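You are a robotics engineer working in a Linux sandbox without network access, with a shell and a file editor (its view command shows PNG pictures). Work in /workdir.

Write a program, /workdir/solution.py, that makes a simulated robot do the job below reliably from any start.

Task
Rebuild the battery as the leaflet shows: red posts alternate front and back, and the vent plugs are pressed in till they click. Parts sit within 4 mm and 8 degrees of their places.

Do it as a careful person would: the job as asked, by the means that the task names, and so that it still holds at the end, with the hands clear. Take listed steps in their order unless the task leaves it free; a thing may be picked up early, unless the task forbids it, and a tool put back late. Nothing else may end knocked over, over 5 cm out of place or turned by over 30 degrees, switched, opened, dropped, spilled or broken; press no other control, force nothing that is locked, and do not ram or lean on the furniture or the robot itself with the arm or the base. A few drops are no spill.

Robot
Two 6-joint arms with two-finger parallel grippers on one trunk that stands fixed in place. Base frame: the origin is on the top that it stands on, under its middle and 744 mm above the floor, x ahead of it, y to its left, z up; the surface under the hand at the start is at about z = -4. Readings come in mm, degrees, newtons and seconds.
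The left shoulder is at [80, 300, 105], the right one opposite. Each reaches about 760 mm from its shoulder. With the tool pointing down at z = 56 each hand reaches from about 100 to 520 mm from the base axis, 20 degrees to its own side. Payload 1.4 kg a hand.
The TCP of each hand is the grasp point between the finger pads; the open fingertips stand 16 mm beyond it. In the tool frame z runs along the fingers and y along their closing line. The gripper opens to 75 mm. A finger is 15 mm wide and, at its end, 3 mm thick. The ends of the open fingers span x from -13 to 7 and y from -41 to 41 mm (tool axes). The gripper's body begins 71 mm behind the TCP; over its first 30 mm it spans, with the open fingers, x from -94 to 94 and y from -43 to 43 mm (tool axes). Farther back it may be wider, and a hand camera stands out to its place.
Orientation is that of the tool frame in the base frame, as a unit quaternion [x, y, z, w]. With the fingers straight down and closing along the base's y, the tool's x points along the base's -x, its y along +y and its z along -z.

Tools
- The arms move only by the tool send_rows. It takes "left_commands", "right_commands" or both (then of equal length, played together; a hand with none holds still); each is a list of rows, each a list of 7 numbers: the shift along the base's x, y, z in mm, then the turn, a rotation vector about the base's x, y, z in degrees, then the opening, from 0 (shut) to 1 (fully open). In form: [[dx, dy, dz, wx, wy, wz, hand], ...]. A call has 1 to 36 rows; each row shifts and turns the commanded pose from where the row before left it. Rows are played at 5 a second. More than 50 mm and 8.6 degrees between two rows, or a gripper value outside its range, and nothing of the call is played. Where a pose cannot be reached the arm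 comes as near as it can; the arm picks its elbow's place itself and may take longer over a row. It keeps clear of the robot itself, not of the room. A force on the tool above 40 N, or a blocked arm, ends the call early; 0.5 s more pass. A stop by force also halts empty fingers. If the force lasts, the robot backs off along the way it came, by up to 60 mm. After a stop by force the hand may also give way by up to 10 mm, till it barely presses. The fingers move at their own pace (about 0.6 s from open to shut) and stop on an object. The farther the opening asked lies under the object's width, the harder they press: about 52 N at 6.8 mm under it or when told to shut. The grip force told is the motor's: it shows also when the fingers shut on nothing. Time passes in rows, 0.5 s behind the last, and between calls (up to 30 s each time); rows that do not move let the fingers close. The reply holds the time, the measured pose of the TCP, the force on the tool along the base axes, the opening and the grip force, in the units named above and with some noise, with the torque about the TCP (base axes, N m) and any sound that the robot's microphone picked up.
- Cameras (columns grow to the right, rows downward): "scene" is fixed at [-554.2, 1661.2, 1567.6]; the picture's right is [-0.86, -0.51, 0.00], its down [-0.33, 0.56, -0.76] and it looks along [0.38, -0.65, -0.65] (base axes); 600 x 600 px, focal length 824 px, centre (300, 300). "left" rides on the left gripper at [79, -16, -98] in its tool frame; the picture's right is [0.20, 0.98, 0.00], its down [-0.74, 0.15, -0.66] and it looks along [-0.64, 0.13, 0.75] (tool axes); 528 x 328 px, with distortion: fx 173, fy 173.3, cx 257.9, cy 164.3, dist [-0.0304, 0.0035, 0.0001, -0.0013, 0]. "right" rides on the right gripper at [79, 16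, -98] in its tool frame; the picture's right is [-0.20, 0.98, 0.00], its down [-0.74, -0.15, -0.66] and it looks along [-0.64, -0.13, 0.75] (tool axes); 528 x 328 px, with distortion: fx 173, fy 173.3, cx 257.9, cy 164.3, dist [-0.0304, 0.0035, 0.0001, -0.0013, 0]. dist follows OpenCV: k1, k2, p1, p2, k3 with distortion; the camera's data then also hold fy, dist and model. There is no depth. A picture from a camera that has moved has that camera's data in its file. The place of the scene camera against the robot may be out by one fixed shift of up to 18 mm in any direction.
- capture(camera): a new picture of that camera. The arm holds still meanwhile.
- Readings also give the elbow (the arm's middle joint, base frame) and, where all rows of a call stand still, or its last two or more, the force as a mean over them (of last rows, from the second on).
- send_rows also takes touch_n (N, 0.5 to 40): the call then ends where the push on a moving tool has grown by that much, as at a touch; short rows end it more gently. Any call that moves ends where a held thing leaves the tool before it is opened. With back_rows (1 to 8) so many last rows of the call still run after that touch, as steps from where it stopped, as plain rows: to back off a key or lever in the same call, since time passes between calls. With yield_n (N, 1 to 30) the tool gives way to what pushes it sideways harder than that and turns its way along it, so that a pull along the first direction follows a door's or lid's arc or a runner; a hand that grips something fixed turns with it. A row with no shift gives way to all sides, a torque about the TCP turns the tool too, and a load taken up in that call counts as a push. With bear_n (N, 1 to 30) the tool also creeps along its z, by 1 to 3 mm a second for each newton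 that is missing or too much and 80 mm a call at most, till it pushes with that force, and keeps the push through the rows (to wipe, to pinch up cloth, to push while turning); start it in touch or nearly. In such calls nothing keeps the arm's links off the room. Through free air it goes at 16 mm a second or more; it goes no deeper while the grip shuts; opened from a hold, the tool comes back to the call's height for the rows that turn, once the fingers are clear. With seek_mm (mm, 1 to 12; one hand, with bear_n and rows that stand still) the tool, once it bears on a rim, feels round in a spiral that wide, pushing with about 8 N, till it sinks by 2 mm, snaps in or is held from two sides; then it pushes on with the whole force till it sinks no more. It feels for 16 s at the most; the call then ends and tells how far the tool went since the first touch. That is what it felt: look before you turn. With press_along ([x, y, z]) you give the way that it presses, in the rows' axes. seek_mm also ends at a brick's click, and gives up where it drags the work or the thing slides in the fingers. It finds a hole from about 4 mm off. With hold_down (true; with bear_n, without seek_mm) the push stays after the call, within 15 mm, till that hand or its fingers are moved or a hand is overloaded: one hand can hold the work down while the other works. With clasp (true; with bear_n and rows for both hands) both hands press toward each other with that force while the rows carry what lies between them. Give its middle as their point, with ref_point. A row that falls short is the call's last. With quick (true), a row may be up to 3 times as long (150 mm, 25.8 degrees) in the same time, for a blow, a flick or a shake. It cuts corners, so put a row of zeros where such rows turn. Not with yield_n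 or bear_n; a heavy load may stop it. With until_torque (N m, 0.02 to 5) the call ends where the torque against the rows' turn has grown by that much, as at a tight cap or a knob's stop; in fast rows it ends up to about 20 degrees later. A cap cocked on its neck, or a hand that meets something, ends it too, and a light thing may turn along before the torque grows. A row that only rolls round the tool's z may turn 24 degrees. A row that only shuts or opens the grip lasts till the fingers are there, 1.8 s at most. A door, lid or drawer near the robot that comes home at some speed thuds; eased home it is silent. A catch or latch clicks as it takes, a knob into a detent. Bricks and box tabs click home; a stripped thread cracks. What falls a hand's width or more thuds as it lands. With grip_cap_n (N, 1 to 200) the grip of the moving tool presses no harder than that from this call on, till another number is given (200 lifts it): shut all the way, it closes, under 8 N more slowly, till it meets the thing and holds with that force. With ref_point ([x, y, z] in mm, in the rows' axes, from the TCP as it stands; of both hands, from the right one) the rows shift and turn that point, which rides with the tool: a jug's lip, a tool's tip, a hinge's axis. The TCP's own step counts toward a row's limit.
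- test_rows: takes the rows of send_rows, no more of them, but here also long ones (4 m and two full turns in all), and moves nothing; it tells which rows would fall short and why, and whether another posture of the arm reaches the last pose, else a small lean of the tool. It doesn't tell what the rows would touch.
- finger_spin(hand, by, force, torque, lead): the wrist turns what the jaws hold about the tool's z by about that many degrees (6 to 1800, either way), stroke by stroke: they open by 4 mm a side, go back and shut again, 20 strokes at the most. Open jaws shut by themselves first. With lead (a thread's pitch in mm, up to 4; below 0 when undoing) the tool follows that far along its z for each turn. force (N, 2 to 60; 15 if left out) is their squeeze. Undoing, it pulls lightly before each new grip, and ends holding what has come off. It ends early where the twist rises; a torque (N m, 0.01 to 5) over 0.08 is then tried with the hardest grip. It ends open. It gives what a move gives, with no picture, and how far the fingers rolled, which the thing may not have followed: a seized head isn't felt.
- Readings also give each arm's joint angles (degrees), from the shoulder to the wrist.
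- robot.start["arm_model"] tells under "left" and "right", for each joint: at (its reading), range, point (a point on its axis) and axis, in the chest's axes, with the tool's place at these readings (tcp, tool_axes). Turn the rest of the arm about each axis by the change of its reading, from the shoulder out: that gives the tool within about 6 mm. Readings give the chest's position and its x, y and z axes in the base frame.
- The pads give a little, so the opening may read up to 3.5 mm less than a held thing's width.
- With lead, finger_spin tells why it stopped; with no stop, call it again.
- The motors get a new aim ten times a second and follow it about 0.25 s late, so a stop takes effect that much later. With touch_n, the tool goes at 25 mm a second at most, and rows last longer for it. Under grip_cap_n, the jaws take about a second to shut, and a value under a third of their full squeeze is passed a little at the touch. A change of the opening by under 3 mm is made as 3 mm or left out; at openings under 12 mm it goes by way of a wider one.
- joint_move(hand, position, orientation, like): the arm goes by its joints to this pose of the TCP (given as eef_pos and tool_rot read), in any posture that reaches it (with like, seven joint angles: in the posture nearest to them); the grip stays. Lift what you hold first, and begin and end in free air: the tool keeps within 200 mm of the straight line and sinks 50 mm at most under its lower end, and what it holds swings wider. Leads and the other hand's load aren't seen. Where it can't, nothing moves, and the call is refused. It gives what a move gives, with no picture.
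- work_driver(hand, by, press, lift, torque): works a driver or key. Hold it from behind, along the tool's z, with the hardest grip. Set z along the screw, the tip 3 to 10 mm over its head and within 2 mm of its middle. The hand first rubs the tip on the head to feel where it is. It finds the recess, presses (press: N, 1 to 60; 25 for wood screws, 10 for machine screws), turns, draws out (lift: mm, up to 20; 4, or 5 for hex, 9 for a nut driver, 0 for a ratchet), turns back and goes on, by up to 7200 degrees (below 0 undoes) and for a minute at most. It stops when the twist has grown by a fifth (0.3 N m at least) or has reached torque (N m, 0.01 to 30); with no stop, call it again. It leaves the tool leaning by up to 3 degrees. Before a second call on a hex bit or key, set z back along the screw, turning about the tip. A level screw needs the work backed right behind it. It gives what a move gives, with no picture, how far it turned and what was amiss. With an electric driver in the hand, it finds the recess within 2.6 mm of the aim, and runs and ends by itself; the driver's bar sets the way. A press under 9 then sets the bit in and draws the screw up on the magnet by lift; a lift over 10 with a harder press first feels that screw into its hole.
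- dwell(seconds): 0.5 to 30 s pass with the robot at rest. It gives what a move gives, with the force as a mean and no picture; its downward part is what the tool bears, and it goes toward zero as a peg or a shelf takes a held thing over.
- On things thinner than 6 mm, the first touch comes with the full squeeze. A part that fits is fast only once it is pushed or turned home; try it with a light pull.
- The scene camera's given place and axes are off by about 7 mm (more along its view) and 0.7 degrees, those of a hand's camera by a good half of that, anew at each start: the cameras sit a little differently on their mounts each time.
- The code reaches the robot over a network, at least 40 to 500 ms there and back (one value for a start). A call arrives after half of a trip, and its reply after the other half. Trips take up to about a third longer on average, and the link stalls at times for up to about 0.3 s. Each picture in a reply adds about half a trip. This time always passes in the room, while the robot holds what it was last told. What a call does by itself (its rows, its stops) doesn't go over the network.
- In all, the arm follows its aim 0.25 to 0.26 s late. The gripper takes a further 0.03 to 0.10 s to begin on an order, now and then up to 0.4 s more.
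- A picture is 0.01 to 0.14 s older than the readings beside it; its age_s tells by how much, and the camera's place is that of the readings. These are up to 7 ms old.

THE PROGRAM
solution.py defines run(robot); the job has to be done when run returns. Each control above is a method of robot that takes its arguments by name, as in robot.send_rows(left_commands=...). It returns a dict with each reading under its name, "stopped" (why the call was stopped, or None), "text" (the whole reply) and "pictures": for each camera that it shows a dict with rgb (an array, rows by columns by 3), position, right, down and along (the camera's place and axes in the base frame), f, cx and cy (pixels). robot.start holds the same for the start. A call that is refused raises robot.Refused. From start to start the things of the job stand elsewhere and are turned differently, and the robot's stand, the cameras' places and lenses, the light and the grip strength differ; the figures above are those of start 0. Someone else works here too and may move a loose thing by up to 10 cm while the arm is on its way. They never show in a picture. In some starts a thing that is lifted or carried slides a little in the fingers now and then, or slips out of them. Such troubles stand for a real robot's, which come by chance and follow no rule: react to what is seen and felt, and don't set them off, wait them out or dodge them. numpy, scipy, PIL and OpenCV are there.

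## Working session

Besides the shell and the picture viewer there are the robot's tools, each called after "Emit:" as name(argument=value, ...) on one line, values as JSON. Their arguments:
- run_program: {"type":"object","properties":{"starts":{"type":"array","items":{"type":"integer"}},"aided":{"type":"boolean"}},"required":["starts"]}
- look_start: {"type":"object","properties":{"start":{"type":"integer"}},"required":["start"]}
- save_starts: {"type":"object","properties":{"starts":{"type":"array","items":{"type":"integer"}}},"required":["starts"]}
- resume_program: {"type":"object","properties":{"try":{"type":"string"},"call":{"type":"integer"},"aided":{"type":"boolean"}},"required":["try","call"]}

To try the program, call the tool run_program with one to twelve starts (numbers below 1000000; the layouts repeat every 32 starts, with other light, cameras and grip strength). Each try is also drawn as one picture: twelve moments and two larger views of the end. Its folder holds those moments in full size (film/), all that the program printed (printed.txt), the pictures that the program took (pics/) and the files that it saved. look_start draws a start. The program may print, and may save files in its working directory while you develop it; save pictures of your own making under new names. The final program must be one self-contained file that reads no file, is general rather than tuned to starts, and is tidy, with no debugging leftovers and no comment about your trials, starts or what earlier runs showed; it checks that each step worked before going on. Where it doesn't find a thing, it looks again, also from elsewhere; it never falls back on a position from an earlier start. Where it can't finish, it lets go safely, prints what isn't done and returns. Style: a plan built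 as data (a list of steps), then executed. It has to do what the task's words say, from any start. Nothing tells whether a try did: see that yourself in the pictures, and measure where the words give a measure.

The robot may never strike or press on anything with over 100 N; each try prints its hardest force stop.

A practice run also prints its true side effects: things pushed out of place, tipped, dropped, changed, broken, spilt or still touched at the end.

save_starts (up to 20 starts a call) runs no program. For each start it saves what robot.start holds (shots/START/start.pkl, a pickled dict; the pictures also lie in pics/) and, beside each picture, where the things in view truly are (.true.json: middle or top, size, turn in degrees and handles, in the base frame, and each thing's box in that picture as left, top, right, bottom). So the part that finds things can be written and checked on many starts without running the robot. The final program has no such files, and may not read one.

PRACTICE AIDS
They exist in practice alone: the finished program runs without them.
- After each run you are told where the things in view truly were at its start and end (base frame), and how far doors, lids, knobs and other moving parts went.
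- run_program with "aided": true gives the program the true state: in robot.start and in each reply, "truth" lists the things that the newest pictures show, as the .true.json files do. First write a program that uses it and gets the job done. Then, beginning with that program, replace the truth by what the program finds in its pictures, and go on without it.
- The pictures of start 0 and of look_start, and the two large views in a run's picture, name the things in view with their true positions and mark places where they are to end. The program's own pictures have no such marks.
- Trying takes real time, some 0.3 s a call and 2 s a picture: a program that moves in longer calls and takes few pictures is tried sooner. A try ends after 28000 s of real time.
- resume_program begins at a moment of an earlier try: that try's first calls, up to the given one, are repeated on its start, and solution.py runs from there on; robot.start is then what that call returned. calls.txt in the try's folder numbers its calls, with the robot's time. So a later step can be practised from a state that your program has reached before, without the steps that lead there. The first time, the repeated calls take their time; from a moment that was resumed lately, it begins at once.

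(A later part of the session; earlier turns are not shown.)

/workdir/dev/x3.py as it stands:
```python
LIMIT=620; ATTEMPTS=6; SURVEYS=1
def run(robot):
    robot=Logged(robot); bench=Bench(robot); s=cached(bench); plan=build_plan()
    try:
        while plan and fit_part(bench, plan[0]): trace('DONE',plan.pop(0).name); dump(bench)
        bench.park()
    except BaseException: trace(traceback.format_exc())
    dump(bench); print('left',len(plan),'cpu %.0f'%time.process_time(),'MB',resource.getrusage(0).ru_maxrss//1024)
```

```bash
cd /workdir/dev; ls -la . src; wc -l src/*.py harness.py x3.py; cat src/a_geometry.py src/b_camera.py src/c_shapes.py
```

```text
.:
total 132
drwxr-xr-x 4 agent agent 4096 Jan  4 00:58 .
drwxr-xr-x 8 agent agent 4096 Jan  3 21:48 ..
-rw-r--r-- 1 agent agent 7210 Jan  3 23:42 dl.py
-rw-r--r-- 1 agent agent  481 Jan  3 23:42 ed.py
-rw-r--r-- 1 agent agent 3068 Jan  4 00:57 harness.py
-rw-r--r-- 1 agent agent  784 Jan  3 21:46 mont.py
-rw-r--r-- 1 agent agent  916 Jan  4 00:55 o1
-rw-r--r-- 1 agent agent  801 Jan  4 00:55 o2
drwxr-xr-x 3 agent agent 4096 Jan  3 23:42 old
-rw-r--r-- 1 agent agent  356 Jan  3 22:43 q1.py
-rw-r--r-- 1 agent agent 1005 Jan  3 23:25 q10.py
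-rw-r--r-- 1 agent agent 1078 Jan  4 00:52 q11.py
-rw-r--r-- 1 agent agent  672 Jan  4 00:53 q12.py
-rw-r--r-- 1 agent agent  752 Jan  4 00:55 q13.py
-rw-r--r-- 1 agent agent  365 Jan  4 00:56 q14.py
-rw-r--r-- 1 agent agent  310 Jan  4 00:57 q15.py
-rw-r--r-- 1 agent agent  513 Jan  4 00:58 q16.py
-rw-r--r-- 1 agent agent  698 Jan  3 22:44 q2.py
-rw-r--r-- 1 agent agent  925 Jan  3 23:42 q3.py
-rw-r--r-- 1 agent agent  263 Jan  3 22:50 q4.py
-rw-r--r-- 1 agent agent  846 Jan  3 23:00 q5.py
-rw-r--r-- 1 agent agent  493 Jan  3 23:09 q6.py
-rw-r--r-- 1 agent agent 1559 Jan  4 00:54 q7.py
-rw-r--r-- 1 agent agent  792 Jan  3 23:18 q8.py
-rw-r--r-- 1 agent agent  362 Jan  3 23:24 q9.py
-rw-r--r-- 1 agent agent  818 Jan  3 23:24 sn.py
drwxr-xr-x 2 agent agent 4096 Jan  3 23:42 src
-rw-r--r-- 1 agent agent 1027 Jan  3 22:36 surv.py
-rw-r--r-- 1 agent agent 5244 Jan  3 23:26 x1.py
-rw-r--r-- 1 agent agent  596 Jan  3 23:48 x2.py
-rw-r--r-- 1 agent agent  423 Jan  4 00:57 x3.py

src:
total 128
drwxr-xr-x 2 agent agent  4096 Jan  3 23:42 .
drwxr-xr-x 4 agent agent  4096 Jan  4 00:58 ..
-rw-r--r-- 1 agent agent  6812 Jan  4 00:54 a_geometry.py
-rw-r--r-- 1 agent agent 14909 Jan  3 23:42 b_camera.py
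-rw-r--r-- 1 agent agent 12070 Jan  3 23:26 c_shapes.py
-rw-r--r-- 1 agent agent  9725 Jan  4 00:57 d_arm.py
-rw-r--r-- 1 agent agent  8325 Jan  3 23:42 e_fit.py
-rw-r--r-- 1 agent agent 15221 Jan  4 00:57 f_scene.py
-rw-r--r-- 1 agent agent  3450 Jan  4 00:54 g_world.py
-rw-r--r-- 1 agent agent 15318 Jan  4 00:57 h_plan.py
-rw-r--r-- 1 agent agent  1168 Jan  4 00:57 i_steps.py
-rw-r--r-- 1 agent agent  6710 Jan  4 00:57 j_bench.py
-rw-r--r-- 1 agent agent 10244 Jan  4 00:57 k_job.py
   172 src/a_geometry.py
   256 src/b_camera.py
   228 src/c_shapes.py
   193 src/d_arm.py
   150 src/e_fit.py
   267 src/f_scene.py
    57 src/g_world.py
   291 src/h_plan.py
    27 src/i_steps.py
   130 src/j_bench.py
   216 src/k_job.py
    46 harness.py
     8 x3.py
  2041 total
"""Rebuilds the battery: six plate packs, the lid, five links, six vent plugs and the plus cover.

Both hand cameras first survey the bench. The survey calibrates the arms and yields a model of the
bench and its parts. The plan, a list of steps, is then carried out: each part is looked at, taken,
measured in the fingers, set in its place and checked there.
"""
from copy import copy
from dataclasses import dataclass, field

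import cv2
import numpy as np
from scipy import ndimage, sparse
from scipy.sparse.csgraph import connected_components
from scipy.spatial import ConvexHull
from scipy.spatial.transform import Rotation

cv2.setNumThreads(1)

# --------------------------------------------------------------------------------------------------
# Geometry and the arms' kinematics (mm and degrees; poses are 4 x 4 matrices in the base frame)
# --------------------------------------------------------------------------------------------------

SIDE = {"left": 1.0, "right": -1.0}
UP = np.array([0.0, 0.0, 1.0])
TOOL_DOWN = np.diag([-1.0, 1.0, -1.0])
UPPER_ARM, FOREARM, WRIST_DROP = 264.0, np.array([245.0, 0.0, 60.0]), 74.0
WRIST_TO_TCP = np.array([44.0, 0.0, 166.3])
JOINT_LOW = np.array([-140.0, -86.0, 4.0, -86.0, -86.0, -116.5])
JOINT_HIGH = np.array([140.0, 116.0, 173.0, 87.0, 86.0, 116.5])
HIGH = np.array([0.0, -5.0, 85.0, 80.0, 0.0, 0.0])
FULL_OPENING = 75.0
AREA = np.array([[-180.0, -900.0], [810.0, 990.0]])


def turn(axis, degrees):
    """Rotation matrices about a coordinate axis (0, 1 or 2), for one angle or an array of them."""
    angle = np.radians(degrees)
    i, j = (axis + 1) % 3, (axis + 2) % 3
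    rot = np.zeros(np.shape(angle) + (3, 3))
    rot[..., axis, axis] = 1.0
    rot[..., i, i] = rot[..., j, j] = np.cos(angle)
    rot[..., j, i] = np.sin(angle)
    rot[..., i, j] = -rot[..., j, i]
    return rot


def pose(rot=np.eye(3), place=(0.0, 0.0, 0.0)):
    out = np.zeros(np.broadcast_shapes(np.shape(rot)[:-2], np.shape(place)[:-1]) + (4, 4))
    out[..., :3, :3], out[..., :3, 3], out[..., 3, 3] = rot, place, 1.0
    return out


def shift(x=0.0, y=0.0, z=0.0):
    return pose(place=(x, y, z))


def lifted(frame, height):
    return pose(frame[..., :3, :3], frame[..., :3, 3] + np.multiply.outer(height, UP))


def inv(frame):
    return np.linalg.inv(frame)


def apply(frame, points):
    """Points (n x 3) given in a frame, or in each of several frames, in the outer axes."""
    return np.asarray(points) @ np.swapaxes(frame[..., :3, :3], -1, -2) + frame[..., None, :3, 3]


def norm(vectors):
    return np.sqrt(np.sum(np.square(vectors), axis=-1))


def unit(vectors):
    return vectors / np.maximum(norm(vectors), 1e-9)[..., None]


def wrap(degrees):
    return (degrees + 180.0) % 360.0 - 180.0


def heading(vector):
    return np.degrees(np.arctan2(vector[..., 1], vector[..., 0]))


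def angle_between(a, b):
    return np.degrees(np.arccos(np.clip(np.sum(a * b, axis=-1), -1.0, 1.0)))


def to_rotvec(rot):
    return np.degrees(Rotation.from_matrix(rot).as_rotvec())


def from_rotvec(vector):
    return Rotation.from_rotvec(np.radians(vector)).as_matrix()


def nudged(frame, step):
    """The frame shifted and turned about its own origin by a 6-vector in base axes."""
    step = np.asarray(step, float)
    return pose(from_rotvec(step[..., 3:]) @ frame[..., :3, :3], frame[..., :3, 3] + step[..., :3])


def difference(a, b):
    """The 6-vector that nudges frame b onto frame a."""
    turned = to_rotvec(a[..., :3, :3] @ np.swapaxes(b[..., :3, :3], -1, -2))
    return np.concatenate([a[..., :3, 3] - b[..., :3, 3], turned], axis=-1)


def cross_matrices(vectors):
    return np.cross(np.eye(3), vectors[..., None, :])


def arm_base(hand):
    return np.array([60.0, 300.0 * SIDE[hand], 105.0])


def arm_chain(hand, joints):
    """For joint angles (... x 6): a point on each joint's axis, the axes, and the tool's pose."""
    q = np.moveaxis(np.asarray(joints, float), -1, 0)
    swing = turn(2, q[0])
    shoulder = arm_base(hand) + 20.0 * swing[..., 0]
    elbow = shoulder + UPPER_ARM * (swing @ turn(1, q[1]))[..., 2]
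    knuckle = elbow + swing @ turn(1, q[1] + q[2] - 90.0) @ FOREARM
    pitched = swing @ turn(1, q[1] + q[2] + q[3] - 180.0)
    wrist = knuckle - WRIST_DROP * pitched[..., 2]
    leaned = pitched @ turn(0, q[4])
    tool = leaned @ turn(2, q[5]) @ TOOL_DOWN
    points = [shoulder - 20.0 * swing[..., 0], shoulder, elbow, knuckle, wrist, wrist]
    axes = [swing[..., 2], swing[..., 1], swing[..., 1], swing[..., 1], pitched[..., 0], leaned[..., 2]]
    return np.stack(points, -2), np.stack(axes, -2), pose(tool, wrist + tool @ WRIST_TO_TCP)


def forward(hand, joints):
    return arm_chain(hand, joints)[2]


def inverse(hand, tool):
    """Joint angles for one tool pose or an array of them; NaN beyond the arm's length."""
    rot = tool[..., :3, :3]
    wrist = tool[..., :3, 3] - rot @ WRIST_TO_TCP - arm_base(hand)
    swing = heading(wrist)
    rest = turn(2, -swing) @ rot @ TOOL_DOWN
    pitch = np.arctan2(rest[..., 0, 2], rest[..., 2, 2])
    lean = np.degrees(np.arcsin(np.clip(-rest[..., 1, 2], -1.0, 1.0)))
    roll = np.degrees(np.arctan2(rest[..., 1, 0], rest[..., 1, 1]))
    out = norm(wrist[..., :2]) - 20.0 + WRIST_DROP * np.sin(pitch)
    rise = wrist[..., 2] + WRIST_DROP * np.cos(pitch)
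    fore, span = norm(FOREARM), np.hypot(out, rise)
    span = np.where((span > 40.0) & (span < UPPER_ARM + fore - 1.0), span, np.nan)
    shoulder = np.degrees(np.arctan2(out, rise)
                          - np.arccos((UPPER_ARM ** 2 + span ** 2 - fore ** 2) / (2 * UPPER_ARM * span)))
    elbow = 180.0 + np.degrees(np.arctan2(FOREARM[2], FOREARM[0])
                               - np.arccos((UPPER_ARM ** 2 + fore ** 2 - span ** 2) / (2 * UPPER_ARM * fore)))
    return np.stack([swing, shoulder, elbow, np.degrees(pitch) + 180.0 - shoulder - elbow, lean, roll], -1)


def joint_margin(joints):
    """Degrees left to the nearest joint limit; far below zero where there is no solution."""
    return np.nan_to_num(np.minimum(joints - JOINT_LOW, JOINT_HIGH - joints), nan=-999.0).min(axis=-1)


def gravity_torques(points, axes, tool, load):
    """Torques (N m) of the links' weight, and of a load (kg) at the TCP, about the joints."""
    masses = np.array([1.24, 0.85, 0.46, 0.35, 0.7, load])
    shoulder, elbow, knuckle, wrist = (points[..., k, :] for k in (1, 2, 3, 4))
    centres = np.stack([(shoulder + elbow) / 2, (elbow + knuckle) / 2, (knuckle + 3 * wrist) / 4, wrist,
                        wrist + tool[..., :3, :3] @ [8.0, 0.0, 70.0], tool[..., :3, 3]], -2)
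    carried = masses * (np.arange(6)[None, :] + 1 >= np.arange(6)[:, None])
    lever = carried @ centres - carried.sum(1)[:, None] * points
    return 0.00981 * (lever[..., 0] * axes[..., 1] - lever[..., 1] * axes[..., 0])


# --------------------------------------------------------------------------------------------------
# Pictures and the calibration of the arms
# --------------------------------------------------------------------------------------------------


class View:
    """A picture of a hand camera, with the joint readings it was taken at and its true pose."""

    def __init__(self, hand, picture, calibration, load):
        self.hand, self.rgb, self.load = hand, np.asarray(picture["rgb"], np.uint8), load
        self.focal = np.array([picture["f"], picture.get("fy", picture["f"])])
        self.centre = np.array([picture["cx"], picture["cy"]])
        self.distortion = np.array(picture.get("dist", np.zeros(5)), float)
        self.joints = inverse(hand, told_camera_pose(picture) @ inv(calibration.told_mount))
        self.pose = calibration.true_tool(self.joints, load) @ calibration.mount
        self.clear = np.ones(self.rgb.shape[:2], np.uint8)
        self.light = bench_light(self.rgb)

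    def project(self, points):
        """Pixel coordinates of points in the base frame."""
        local = (points - self.pose[:3, 3]) @ self.pose[:3, :3]
        depth = np.maximum(local[..., 2], 1e-3)
        x, y = local[..., 0] / depth, local[..., 1] / depth
        k1, k2, p1, p2, _ = self.distortion
        r2 = np.minimum(x * x + y * y, 6.0)
        gain = 1.0 + r2 * (k1 + k2 * r2) + 2 * (p1 * np.clip(y, -3, 3) + p2 * np.clip(x, -3, 3))
        return np.stack([x * gain + p2 * r2, y * gain + p1 * r2], -1) * self.focal + self.centre

    def rays(self, pixels):
        """Unit directions, in the base frame, of the rays through pixels (n x 2)."""
        matrix = np.array([[self.focal[0], 0, self.centre[0]], [0, self.focal[1], self.centre[1]], [0, 0, 1]])
        flat = cv2.undistortPoints(np.asarray(pixels, float).reshape(-1, 1, 2), matrix, self.distortion)[:, 0]
        return unit(np.column_stack([flat, np.ones(len(flat))]) @ self.pose[:3, :3].T)


def told_camera_pose(picture):
    axes = np.column_stack([picture["right"], picture["down"], picture["along"]])
    return pose(Rotation.from_matrix(axes).as_matrix(), picture["position"])


def sample(image, pixels, how=cv2.INTER_LINEAR):
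    """The image's values at pixel coordinates (... x 2); zero outside it."""
    flat = np.clip(pixels, -9, 9999).astype(np.float32).reshape(-1, 2)
    count = len(flat)
    padded = np.zeros(((count // 256 + 1) * 256, 2), np.float32)
    padded[:count] = flat
    values = cv2.remap(image, padded.reshape(-1, 256, 2), None, how)
    return values.reshape((-1,) + image.shape[2:])[:count].reshape(pixels.shape[:-1] + image.shape[2:])


class Calibration:
    """How one arm's true joint angles and its camera's mount differ from what the robot tells."""

    SAG = np.array([0.0, 0.045, 0.08, 0.4, 0.9, 0.8])
    SPREAD = np.ravel([[3.0, 3.0, 3.0, 0.3, 0.3, 0.3],          # the camera's mount
                       [1.5, 1.5, 1.5, 3.0, 3.0, 3.0],          # the joints' zeros
                       [0.01, 0.05, 0.05, 0.4, 0.4, 0.4],       # their sag, in degrees for each N m
                       [15.0, 6.0, 6.0, 1.2, 1.2, 0.01]])       # the arm's foot

    def __init__(self, hand, start):
        model = start["arm_model"][hand]
        tool = pose(Rotation.from_matrix(np.transpose(model["tool_axes"])).as_matrix(), start[hand + "_eef_pos"])
        self.hand = hand
        self.told_mount = inv(tool) @ told_camera_pose(start["pictures"][hand])
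        self.errors = np.zeros(len(self.SPREAD))

    @property
    def mount(self):
        return nudged(self.told_mount, self.errors[:6])

    @property
    def foot(self):
        base = pose(place=arm_base(self.hand))
        return nudged(base, self.errors[18:]) @ inv(base)

    def joint_errors(self, joints, load):
        torques = gravity_torques(*arm_chain(self.hand, joints), load)
        return self.errors[6:12] + (self.SAG + self.errors[12:18]) * torques

    def true_tool(self, joints, load=0.0):
        return self.foot @ forward(self.hand, joints + self.joint_errors(joints, load))

    def links(self, joints):
        return apply(self.foot, link_balls(self.hand, joints + self.errors[6:12]))

    def reading_for(self, tool, load=0.0):
        """The joint readings at which the tool truly has this pose (or these); NaN beyond reach."""
        joints = inverse(self.hand, inv(self.foot) @ tool)
        return joints - self.joint_errors(joints - self.errors[6:12], load)

    def camera_and_slopes(self, view, slack):
        """The camera's pose, and how it moves with the errors and with the joints' slack in this view."""
        points, axes, tool = arm_chain(self.hand, view.joints + self.joint_errors(view.joints, view.load) + slack)
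        torques = gravity_torques(points, axes, tool, view.load)
        points, axes, tool = apply(self.foot, points), axes @ self.foot[:3, :3].T, self.foot @ tool
        camera = tool @ self.mount
        by_foot = np.eye(6)
        by_foot[:3, 3:] = np.radians(cross_matrices(points[0] - camera[:3, 3]))
        by_joint = np.vstack([np.radians(np.cross(axes, camera[:3, 3] - points)).T, axes.T])
        by_mount = np.kron(np.eye(2), tool[:3, :3])
        return camera, np.hstack([by_mount, by_joint, by_joint * torques, by_foot]), by_joint


def laid_flat(view, corner, size, cell, colours):
    """The picture's brightness on a grid on the bench (rows along y), and where it has these colours."""
    x, y = np.meshgrid(*(corner[k] + np.arange(size[k], dtype=np.float32) * cell for k in (0, 1)))
    pixels = view.project(np.stack([x, y, 0 * x], -1)).astype(np.float32)
    flat = cv2.remap(cv2.cvtColor(view.rgb, cv2.COLOR_RGB2GRAY), pixels, None, cv2.INTER_CUBIC,
< truncated lines 346-451 >
...s:
        slopes = np.zeros((len(views), 6, len(state)))
        for k, each in enumerate(views):
            own = slice(2 * size + 6 * k, 2 * size + 6 * k + 6)
            calibrations[each.hand].errors = state[block[each.hand]].copy()
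            each.pose, slopes[k, :, block[each.hand]], slopes[k, :, own] = \
                calibrations[each.hand].camera_and_slopes(each, state[own])
        slopes = slopes.reshape(-1, len(state))
        cameras = np.array([each.pose for each in views])[view]
        seen = np.einsum("nij,nj->ni", cameras[:, :3, :3], ray)
        if scale > 4.0 or places is None:
            across = np.eye(3) - seen[:, :, None] * seen[:, None, :]
            left, right = np.tile(np.diag([1e-6, 1e-6, flatness ** -2]), (count, 1, 1)), np.zeros((count, 3, 1))
            np.add.at(left, point, across)
            np.add.at(right, point, across @ cameras[:, :3, 3:])
            places = np.linalg.solve(left, right)[..., 0]
        offset = places[point] - cameras[:, :3, 3]
        toward = unit(offset)
        miss = 200.0 * norm(toward - seen)
        weight = (500.0 / np.sqrt(1.0 + (miss / scale) ** 2) / max(1.0, scale))[:, None, None]
        by_place = weight * (np.eye(3) - toward[:, :, None] * toward[:, None, :]) / norm(offset)[:, None, None]
        by_camera = np.concatenate([-by_place, weight * np.radians(cross_matrices(seen))], 2)
        residual = ((toward - seen) * weight[:, 0]).ravel()
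        curvature = np.tile(np.diag([1e-3, 1e-3, flatness ** -2]), (count, 1, 1))
        np.add.at(curvature, point, by_place.transpose(0, 2, 1) @ by_place)
        softness = sparse.bsr_matrix((np.linalg.inv(curvature), np.arange(count), np.arange(count + 1))).tocsr()
        by_place = sparse.bsr_matrix((by_place, point, rows), (3 * len(view), 3 * count)).tocsr()
        by_camera = sparse.bsr_matrix((by_camera, view, rows), (3 * len(view), 6 * len(views))).tocsr()
        coupling, pull = by_camera.T @ by_place, by_place.T @ residual + (places * UP).ravel() / flatness ** 2
        normal = slopes.T @ (by_camera.T @ by_camera - coupling @ softness @ coupling.T).toarray() @ slopes
        gradient = slopes.T @ (by_camera.T @ residual - coupling @ (softness @ pull))
        step = -np.linalg.solve(normal + np.diag(stiffness), gradient + stiffness * state)
        state += step
        places -= (softness @ (pull + coupling.T @ (slopes @ step))).reshape(-1, 3)
    adjust.debug = (state, miss, view, normal + np.diag(stiffness), places)  #DEV


def calibrate(views, calibrations):
    """Finds the arms' errors from views of the bench, and sets the views' poses."""
    adjust(views, calibrations, feature_tracks(views), (20.0, 10.0, 5.0, 3.0, 2.0, 1.0, 1.0, 0.6, 0.6, 0.6), 8.0)
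    for _ in range(2):
        adjust(views, calibrations, patch_tracks(views), (2.0, 1.0, 0.5, 0.4, 0.4), 0.5)

# --------------------------------------------------------------------------------------------------
# Colours and the shapes of the parts
# --------------------------------------------------------------------------------------------------

GREEN, WOOD, YELLOW, RED, GREY, BLACK, WHITE, ANY = range(8)
BENCH_TINT = np.array([-0.23, 0.0, -0.17])


def ramp(value, low, high):
    return np.clip((value - low) / (high - low), 0.0, 1.0)


def bench_light(rgb):
    """Log colour that a grey as bright as the bench has in this picture; None if little bench shows."""
    logs = np.log(cv2.blur(rgb, (3, 3))[::3, ::3].astype(np.float32) + 6.0).reshape(-1, 3)
    red, blue = logs[:, 0] - logs[:, 1], logs[:, 2] - logs[:, 1]
    green = (red < -0.1) & (blue < -0.05) & (red + blue < -0.27) & (red + blue > -0.6) & (logs[:, 1] > 3.9)
    return np.median(logs[green], axis=0) - BENCH_TINT if green.sum() > 400 else None


def colour_classes(rgb, light):
    """How well colours (... x 3) fit each of the classes, from 0 to 1."""
    logs = np.log(rgb.astype(np.float32) + 6.0) - light.astype(np.float32)
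    level = logs[..., 1]
    red, blue = logs[..., 0] - level, logs[..., 2] - level
    lit = ramp(level, -1.9, -1.4)
    green = ramp(-red - 0.7 * blue, 0.13, 0.25) * ramp(-red, 0.06, 0.14) * ramp(blue, -0.5, -0.35) * lit
    yellow = ramp(-blue - 1.3 * np.maximum(red, 0.05), 0.2, 0.4) * lit
    reddish = ramp(red + 0.55 * np.minimum(blue, 0.0), 0.18, 0.42) * ramp(level + red, -1.5, -1.0)
    wood = ramp(red - blue, 0.28, 0.45) * ramp(red, 0.06, 0.16) * (1 - yellow) * (1 - reddish) * lit
    dull = (1 - green) * (1 - wood) * (1 - yellow) * (1 - reddish) * ramp(red - blue, -0.4, -0.22)
    grey = dull * ramp(blue, -0.2, -0.1)
    black, white = ramp(-level, 0.75, 1.15), ramp(level, 0.25, 0.45)
    return np.stack([green, wood, yellow, reddish, grey * ramp(level, -1.5, -1.0), dull * black,
                     dull * white * ramp(red - blue, 0.0, 0.05), dull * lit], -1)


class Shape:
    """A rigid thing made of boxes and round pieces, with the edges and colours that show in pictures."""

    def __init__(self, spacing):
        self.spacing = spacing
        self.solids = np.zeros((0, 12, 4))
        self.edges = np.zeros((0, 14))
        self.rounds = np.zeros((0, 5))
        self.skin = np.zeros((0, 7))
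        self.hulls, self.radius = [], 0.0

    def _steps(self, low, high, spacing=None):
        count = max(1, round(abs(high - low) / (spacing or self.spacing)))
        return low + (np.arange(count) + 0.5) * (high - low) / count

    def _add(self, table, *columns):
        count = max(len(np.atleast_2d(column)) for column in columns)
        rows = np.hstack([np.broadcast_to(c, (count, np.atleast_2d(c).shape[1])) for c in columns])
        setattr(self, table, np.vstack([getattr(self, table), rows]))

    def _spokes(self, radius):
        angles = self._steps(0.0, 2 * np.pi, min(self.spacing / radius, 0.6))
        return np.column_stack([np.cos(angles), np.sin(angles), 0 * angles])

    def line(self, start, end, face, beyond, colour, darker=0):
        """An edge of a face; darker is 1 where it is darker beyond the edge, -1 where it is lighter."""
        start, along = np.array(start, float), np.subtract(end, start)
        self._add("edges", start + self._steps(0.0, norm(along))[:, None] * unit(along), unit(along), face, beyond,
                  colour, darker)

    def circle(self, centre, radius, colour, face=UP, hole=False):
        spokes = self._spokes(radius)
        self._add("edges", centre + radius * spokes, np.cross(UP, spokes), face, -spokes if hole else spokes,
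                  colour, int(hole))
        if hole:
            self.skin = self.skin[norm(self.skin[:, :3] - centre) > radius + 0.5]

    def box(self, low, high, colours, edges=True):
        """A box; colours is one colour, or those of the faces across x, y and z."""
        ends, colours, axes = np.array([low, high], float), np.broadcast_to(colours, 3), np.eye(3)
        planes = np.column_stack([np.vstack([-axes, axes]), np.concatenate([-ends[0], ends[1]])])
        self.solids = np.vstack([self.solids, [np.tile(planes, (2, 1))]])
        self.hulls.append(np.stack(np.meshgrid(*ends.T), -1).reshape(-1, 3))
        for a, b, c in ((0, 1, 2), (1, 2, 0), (2, 0, 1)):
            for i in (0, 1):
                face = (2 * i - 1) * axes[a]
                u, v = np.meshgrid(*(self._steps(*ends[:, k], 1.5 * self.spacing) for k in (b, c)))
                self._add("skin", ends[i, a] * axes[a] + u.reshape(-1, 1) * axes[b] + v.reshape(-1, 1) * axes[c],
                          face, colours[a])
                for j in (0, 1) if edges else ():
                    corner = ends[i, a] * axes[a] + ends[j, b] * axes[b]
                    self.line(corner + ends[0, c] * axes[c], corner + ends[1, c] * axes[c], face,
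                              (2 * j - 1) * axes[b], max(colours[a], colours[b]))

    def round(self, x, y, low, high, radius, colour, top_radius=None, rims=(True, True)):
        """An upright cylinder or cone; rims tells whether its lower and upper rim show as edges."""
        top_radius = radius if top_radius is None else top_radius
        slope = (radius - top_radius) / (high - low)
        sides = unit(turn(2, np.arange(10) * 36.0)[..., 0] + slope * UP)
        planes = np.column_stack([sides, sides @ [x, y, low] + 0.97 * radius * norm(sides[:, :2])])
        self.solids = np.vstack([self.solids, [np.vstack([planes, [0, 0, -1, -low], [0, 0, 1, high]])]])
        spokes = self._spokes(radius)
        self.hulls.append(np.vstack([[x, y, low] + radius * spokes, [x, y, high] + top_radius * spokes]))
        for z in self._steps(low, high, 0.7 * self.spacing):
            self._add("rounds", [x, y, z], radius - slope * (z - low), colour)
        for z in self._steps(low, high):
            self._add("skin", [x, y, z] + (radius - slope * (z - low)) * spokes[::2], spokes[::2], colour)
        for z, size, face, shows in ((low, radius, -UP, rims[0]), (high, top_radius, UP, rims[1])):
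            self._add("skin", [x, y, z] + 0.8 * size * spokes[::2], face, colour)
            if shows:
                self.circle(np.array([x, y, z]), size, colour, face)

    def wedge(self, corners):
        """A solid with eight corners that only hides what is behind it."""
        self.solids = np.vstack([self.solids, [np.resize(ConvexHull(corners).equations * [1, 1, 1, -1], (12, 4))]])
        self.hulls.append(corners)
        self.radius = max(self.radius, norm(corners).max())

    def finish(self):
        """Drops the skin that lies inside the thing and notes its extent."""
        lifted = self.skin[:, :3] + 0.5 * self.skin[:, 3:6]
        self.skin = self.skin[self.distance(lifted) > 0.0]
        points = np.vstack([self.skin[:, :3], self.edges[:, :3]])
        self.low, self.high, self.radius = points.min(0), points.max(0), norm(points).max()
        return self

    def distance(self, points):
        """A lower bound of how far points (n x 3, in the thing's axes) lie outside it."""
        return (points @ self.solids[:, :, :3].transpose(0, 2, 1) - self.solids[:, None, :, 3]).max(2).min(0)

    def hides(self, eye, points):
        """Which points cannot be seen from the eye because of this thing (all in its own axes)."""
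        normals, offsets = self.solids[:, :, :3], self.solids[:, :, 3] - 0.4
        rate = (points - eye).astype(np.float32) @ normals.transpose(1, 2, 0).astype(np.float32)
        crossing = (offsets - normals @ eye).T[:, None, :].astype(np.float32) / np.where(rate == 0, 1e-9, rate)
        enter = np.where(rate < 0, crossing, 0.0).max(0)
        return (enter < np.minimum(np.where(rate >= 0, crossing, 1.0).min(0), 1.0)).any(1)

    def outline(self, eye):
        """Edge points that face the eye: places, tangents, outward directions, colours, darker flags."""
        edges, rounds = self.edges, self.rounds
        sight = unit(eye - edges[:, :3])
        first, second = np.sum(sight * edges[:, 6:9], 1), np.sum(sight * edges[:, 9:12], 1)
        outward = (first[:, None] * edges[:, 9:12] * (first > 0)[:, None]
                   + np.where(first > 0, 0.0, second)[:, None] * edges[:, 6:9])
        shown = (first > 0.08) | ((second > 0.08) & (edges[:, 13] == 0))
        flat = (eye - rounds[:, :3]) * [1, 1, 0]
        near = np.minimum(rounds[:, 3] / np.maximum(norm(flat), 1e-6), 1.0)[:, None]
        side = np.sqrt(1 - near ** 2) * np.cross(UP, unit(flat))
        spokes = np.vstack([near * unit(flat) + side, near * unit(flat) - side])
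        rounds = np.vstack([rounds, rounds])
        return (np.vstack([edges[shown, :3], rounds[:, :3] + rounds[:, 3:4] * spokes]),
                np.vstack([edges[shown, 3:6], np.broadcast_to(UP, spokes.shape)]),
                np.vstack([outward[shown], spokes]),
                np.concatenate([edges[shown, 12], rounds[:, 4]]).astype(int),
                np.concatenate([edges[shown, 13], np.zeros(len(rounds))]))



PITCH, POST_OFFSET, CASE_HEIGHT, PACK_DEPTH = 29.0, 25.0, 90.0, 29.5
CELLS = (np.arange(6) - 2.5) * PITCH


def pack_shape():
    """A plate pack standing on end, its red post toward +y."""
    shape = Shape(5.0)
    shape.box((-11.5, -36.5, -54.0), (11.5, 36.5, 15.0), (GREY, ANY, ANY), edges=False)
    shape.box((-10.3, -37.8, -54.8), (10.3, 37.8, 17.0), ANY)
    shape.spacing = 3.0
    for y, colour in ((POST_OFFSET, RED), (-POST_OFFSET, GREY)):
        shape.box((-11.4, y - 7.0, 15.5), (11.4, y + 7.0, 22.3), colour)
        shape.round(0.0, y, 22.3, 52.5, 4.45, GREY, rims=(colour == RED, False))
        shape.round(0.0, y, 52.5, 55.0, 4.45, colour, 2.7, rims=(colour == RED, True))
    return shape.finish()


def lid_shape():
    shape = Shape(6.0)
    shape.box((-93.0, -46.5, -12.0), (93.0, 46.5, 2.0), GREY)
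    for x in CELLS:
        shape.round(x, 0.0, 2.0, 12.0, 8.5, GREY)
        shape.circle(np.array([x, 0.0, 12.0]), 5.7, GREY, hole=True)
        for y in (-POST_OFFSET, POST_OFFSET):
            shape.circle(np.array([x, y, 2.0]), 5.8, GREY, hole=True)
    return shape.finish()


def link_shape():
    shape = Shape(2.5)
    shape.box((-9.0, -5.7, -5.2), (9.0, 5.7, 5.2), GREY, edges=False)
    for side in (-1.0, 1.0):
        shape.round(side * PITCH / 2, 0.0, -5.5, 5.5, 8.0, GREY)
        for face in (-1.0, 1.0):
            shape.line((-9.0, 5.7 * side, 5.2 * face), (9.0, 5.7 * side, 5.2 * face), face * UP, (0, side, 0), GREY)
            shape.circle(np.array([side * PITCH / 2, 0.0, 5.5 * face]), 5.35, GREY, face * UP, hole=True)
    return shape.finish()


def plug_shape():
    shape = Shape(2.0)
    shape.round(0.0, 0.0, -1.3, 9.7, 8.9, YELLOW)
    shape.round(0.0, 0.0, -8.0, -1.3, 5.7, YELLOW, rims=(False, False))
    shape.round(0.0, 0.0, -10.5, -8.0, 4.6, YELLOW, 5.7, rims=(True, False))
    return shape.finish()


def cover_shape():
    shape = Shape(2.0)
    shape.round(0.0, 0.0, -10.5, 10.5, 8.9, RED)
    shape.circle(np.array([0.0, 0.0, -10.5]), 5.3, RED, -UP, hole=True)
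    return shape.finish()


def case_shape():
    """The case, with its origin in the middle of its rim, cell 1 toward -x and the label toward -y."""
    shape = Shape(8.0)
    shape.box((-89.0, -43.0, -CASE_HEIGHT), (89.0, 43.0, 0.0), BLACK)
    for side in (-1.0, 1.0):
        for x in CELLS:
            shape.line((x + 13.0 * side, -39.0, 0.0), (x + 13.0 * side, 39.0, 0.0), UP, (-side, 0, 0), ANY, 1)
            shape.line((x - 13.0, 39.2 * side, 0.0), (x + 13.0, 39.2 * side, 0.0), UP, (0, -side, 0), ANY, 1)
        shape.line((52.0 * side, -43.0, -62.0), (52.0 * side, -43.0, -23.3), (0, -1, 0), (side, 0, 0), YELLOW, 1)
        height = -42.7 + 19.4 * side
        shape.line((-52.0, -43.0, height), (52.0, -43.0, height), (0, -1, 0), side * UP, YELLOW, 1)
    x, y, z = shape.skin[:, :3].T
    shape.skin[(np.abs(x) < 52.0) & (y < -42.0) & (np.abs(z + 42.7) < 19.4), 6] = YELLOW
    return shape.finish()


PACK, LID, LINK, PLUG, COVER, CASE = pack_shape(), lid_shape(), link_shape(), plug_shape(), cover_shape(), case_shape()
```

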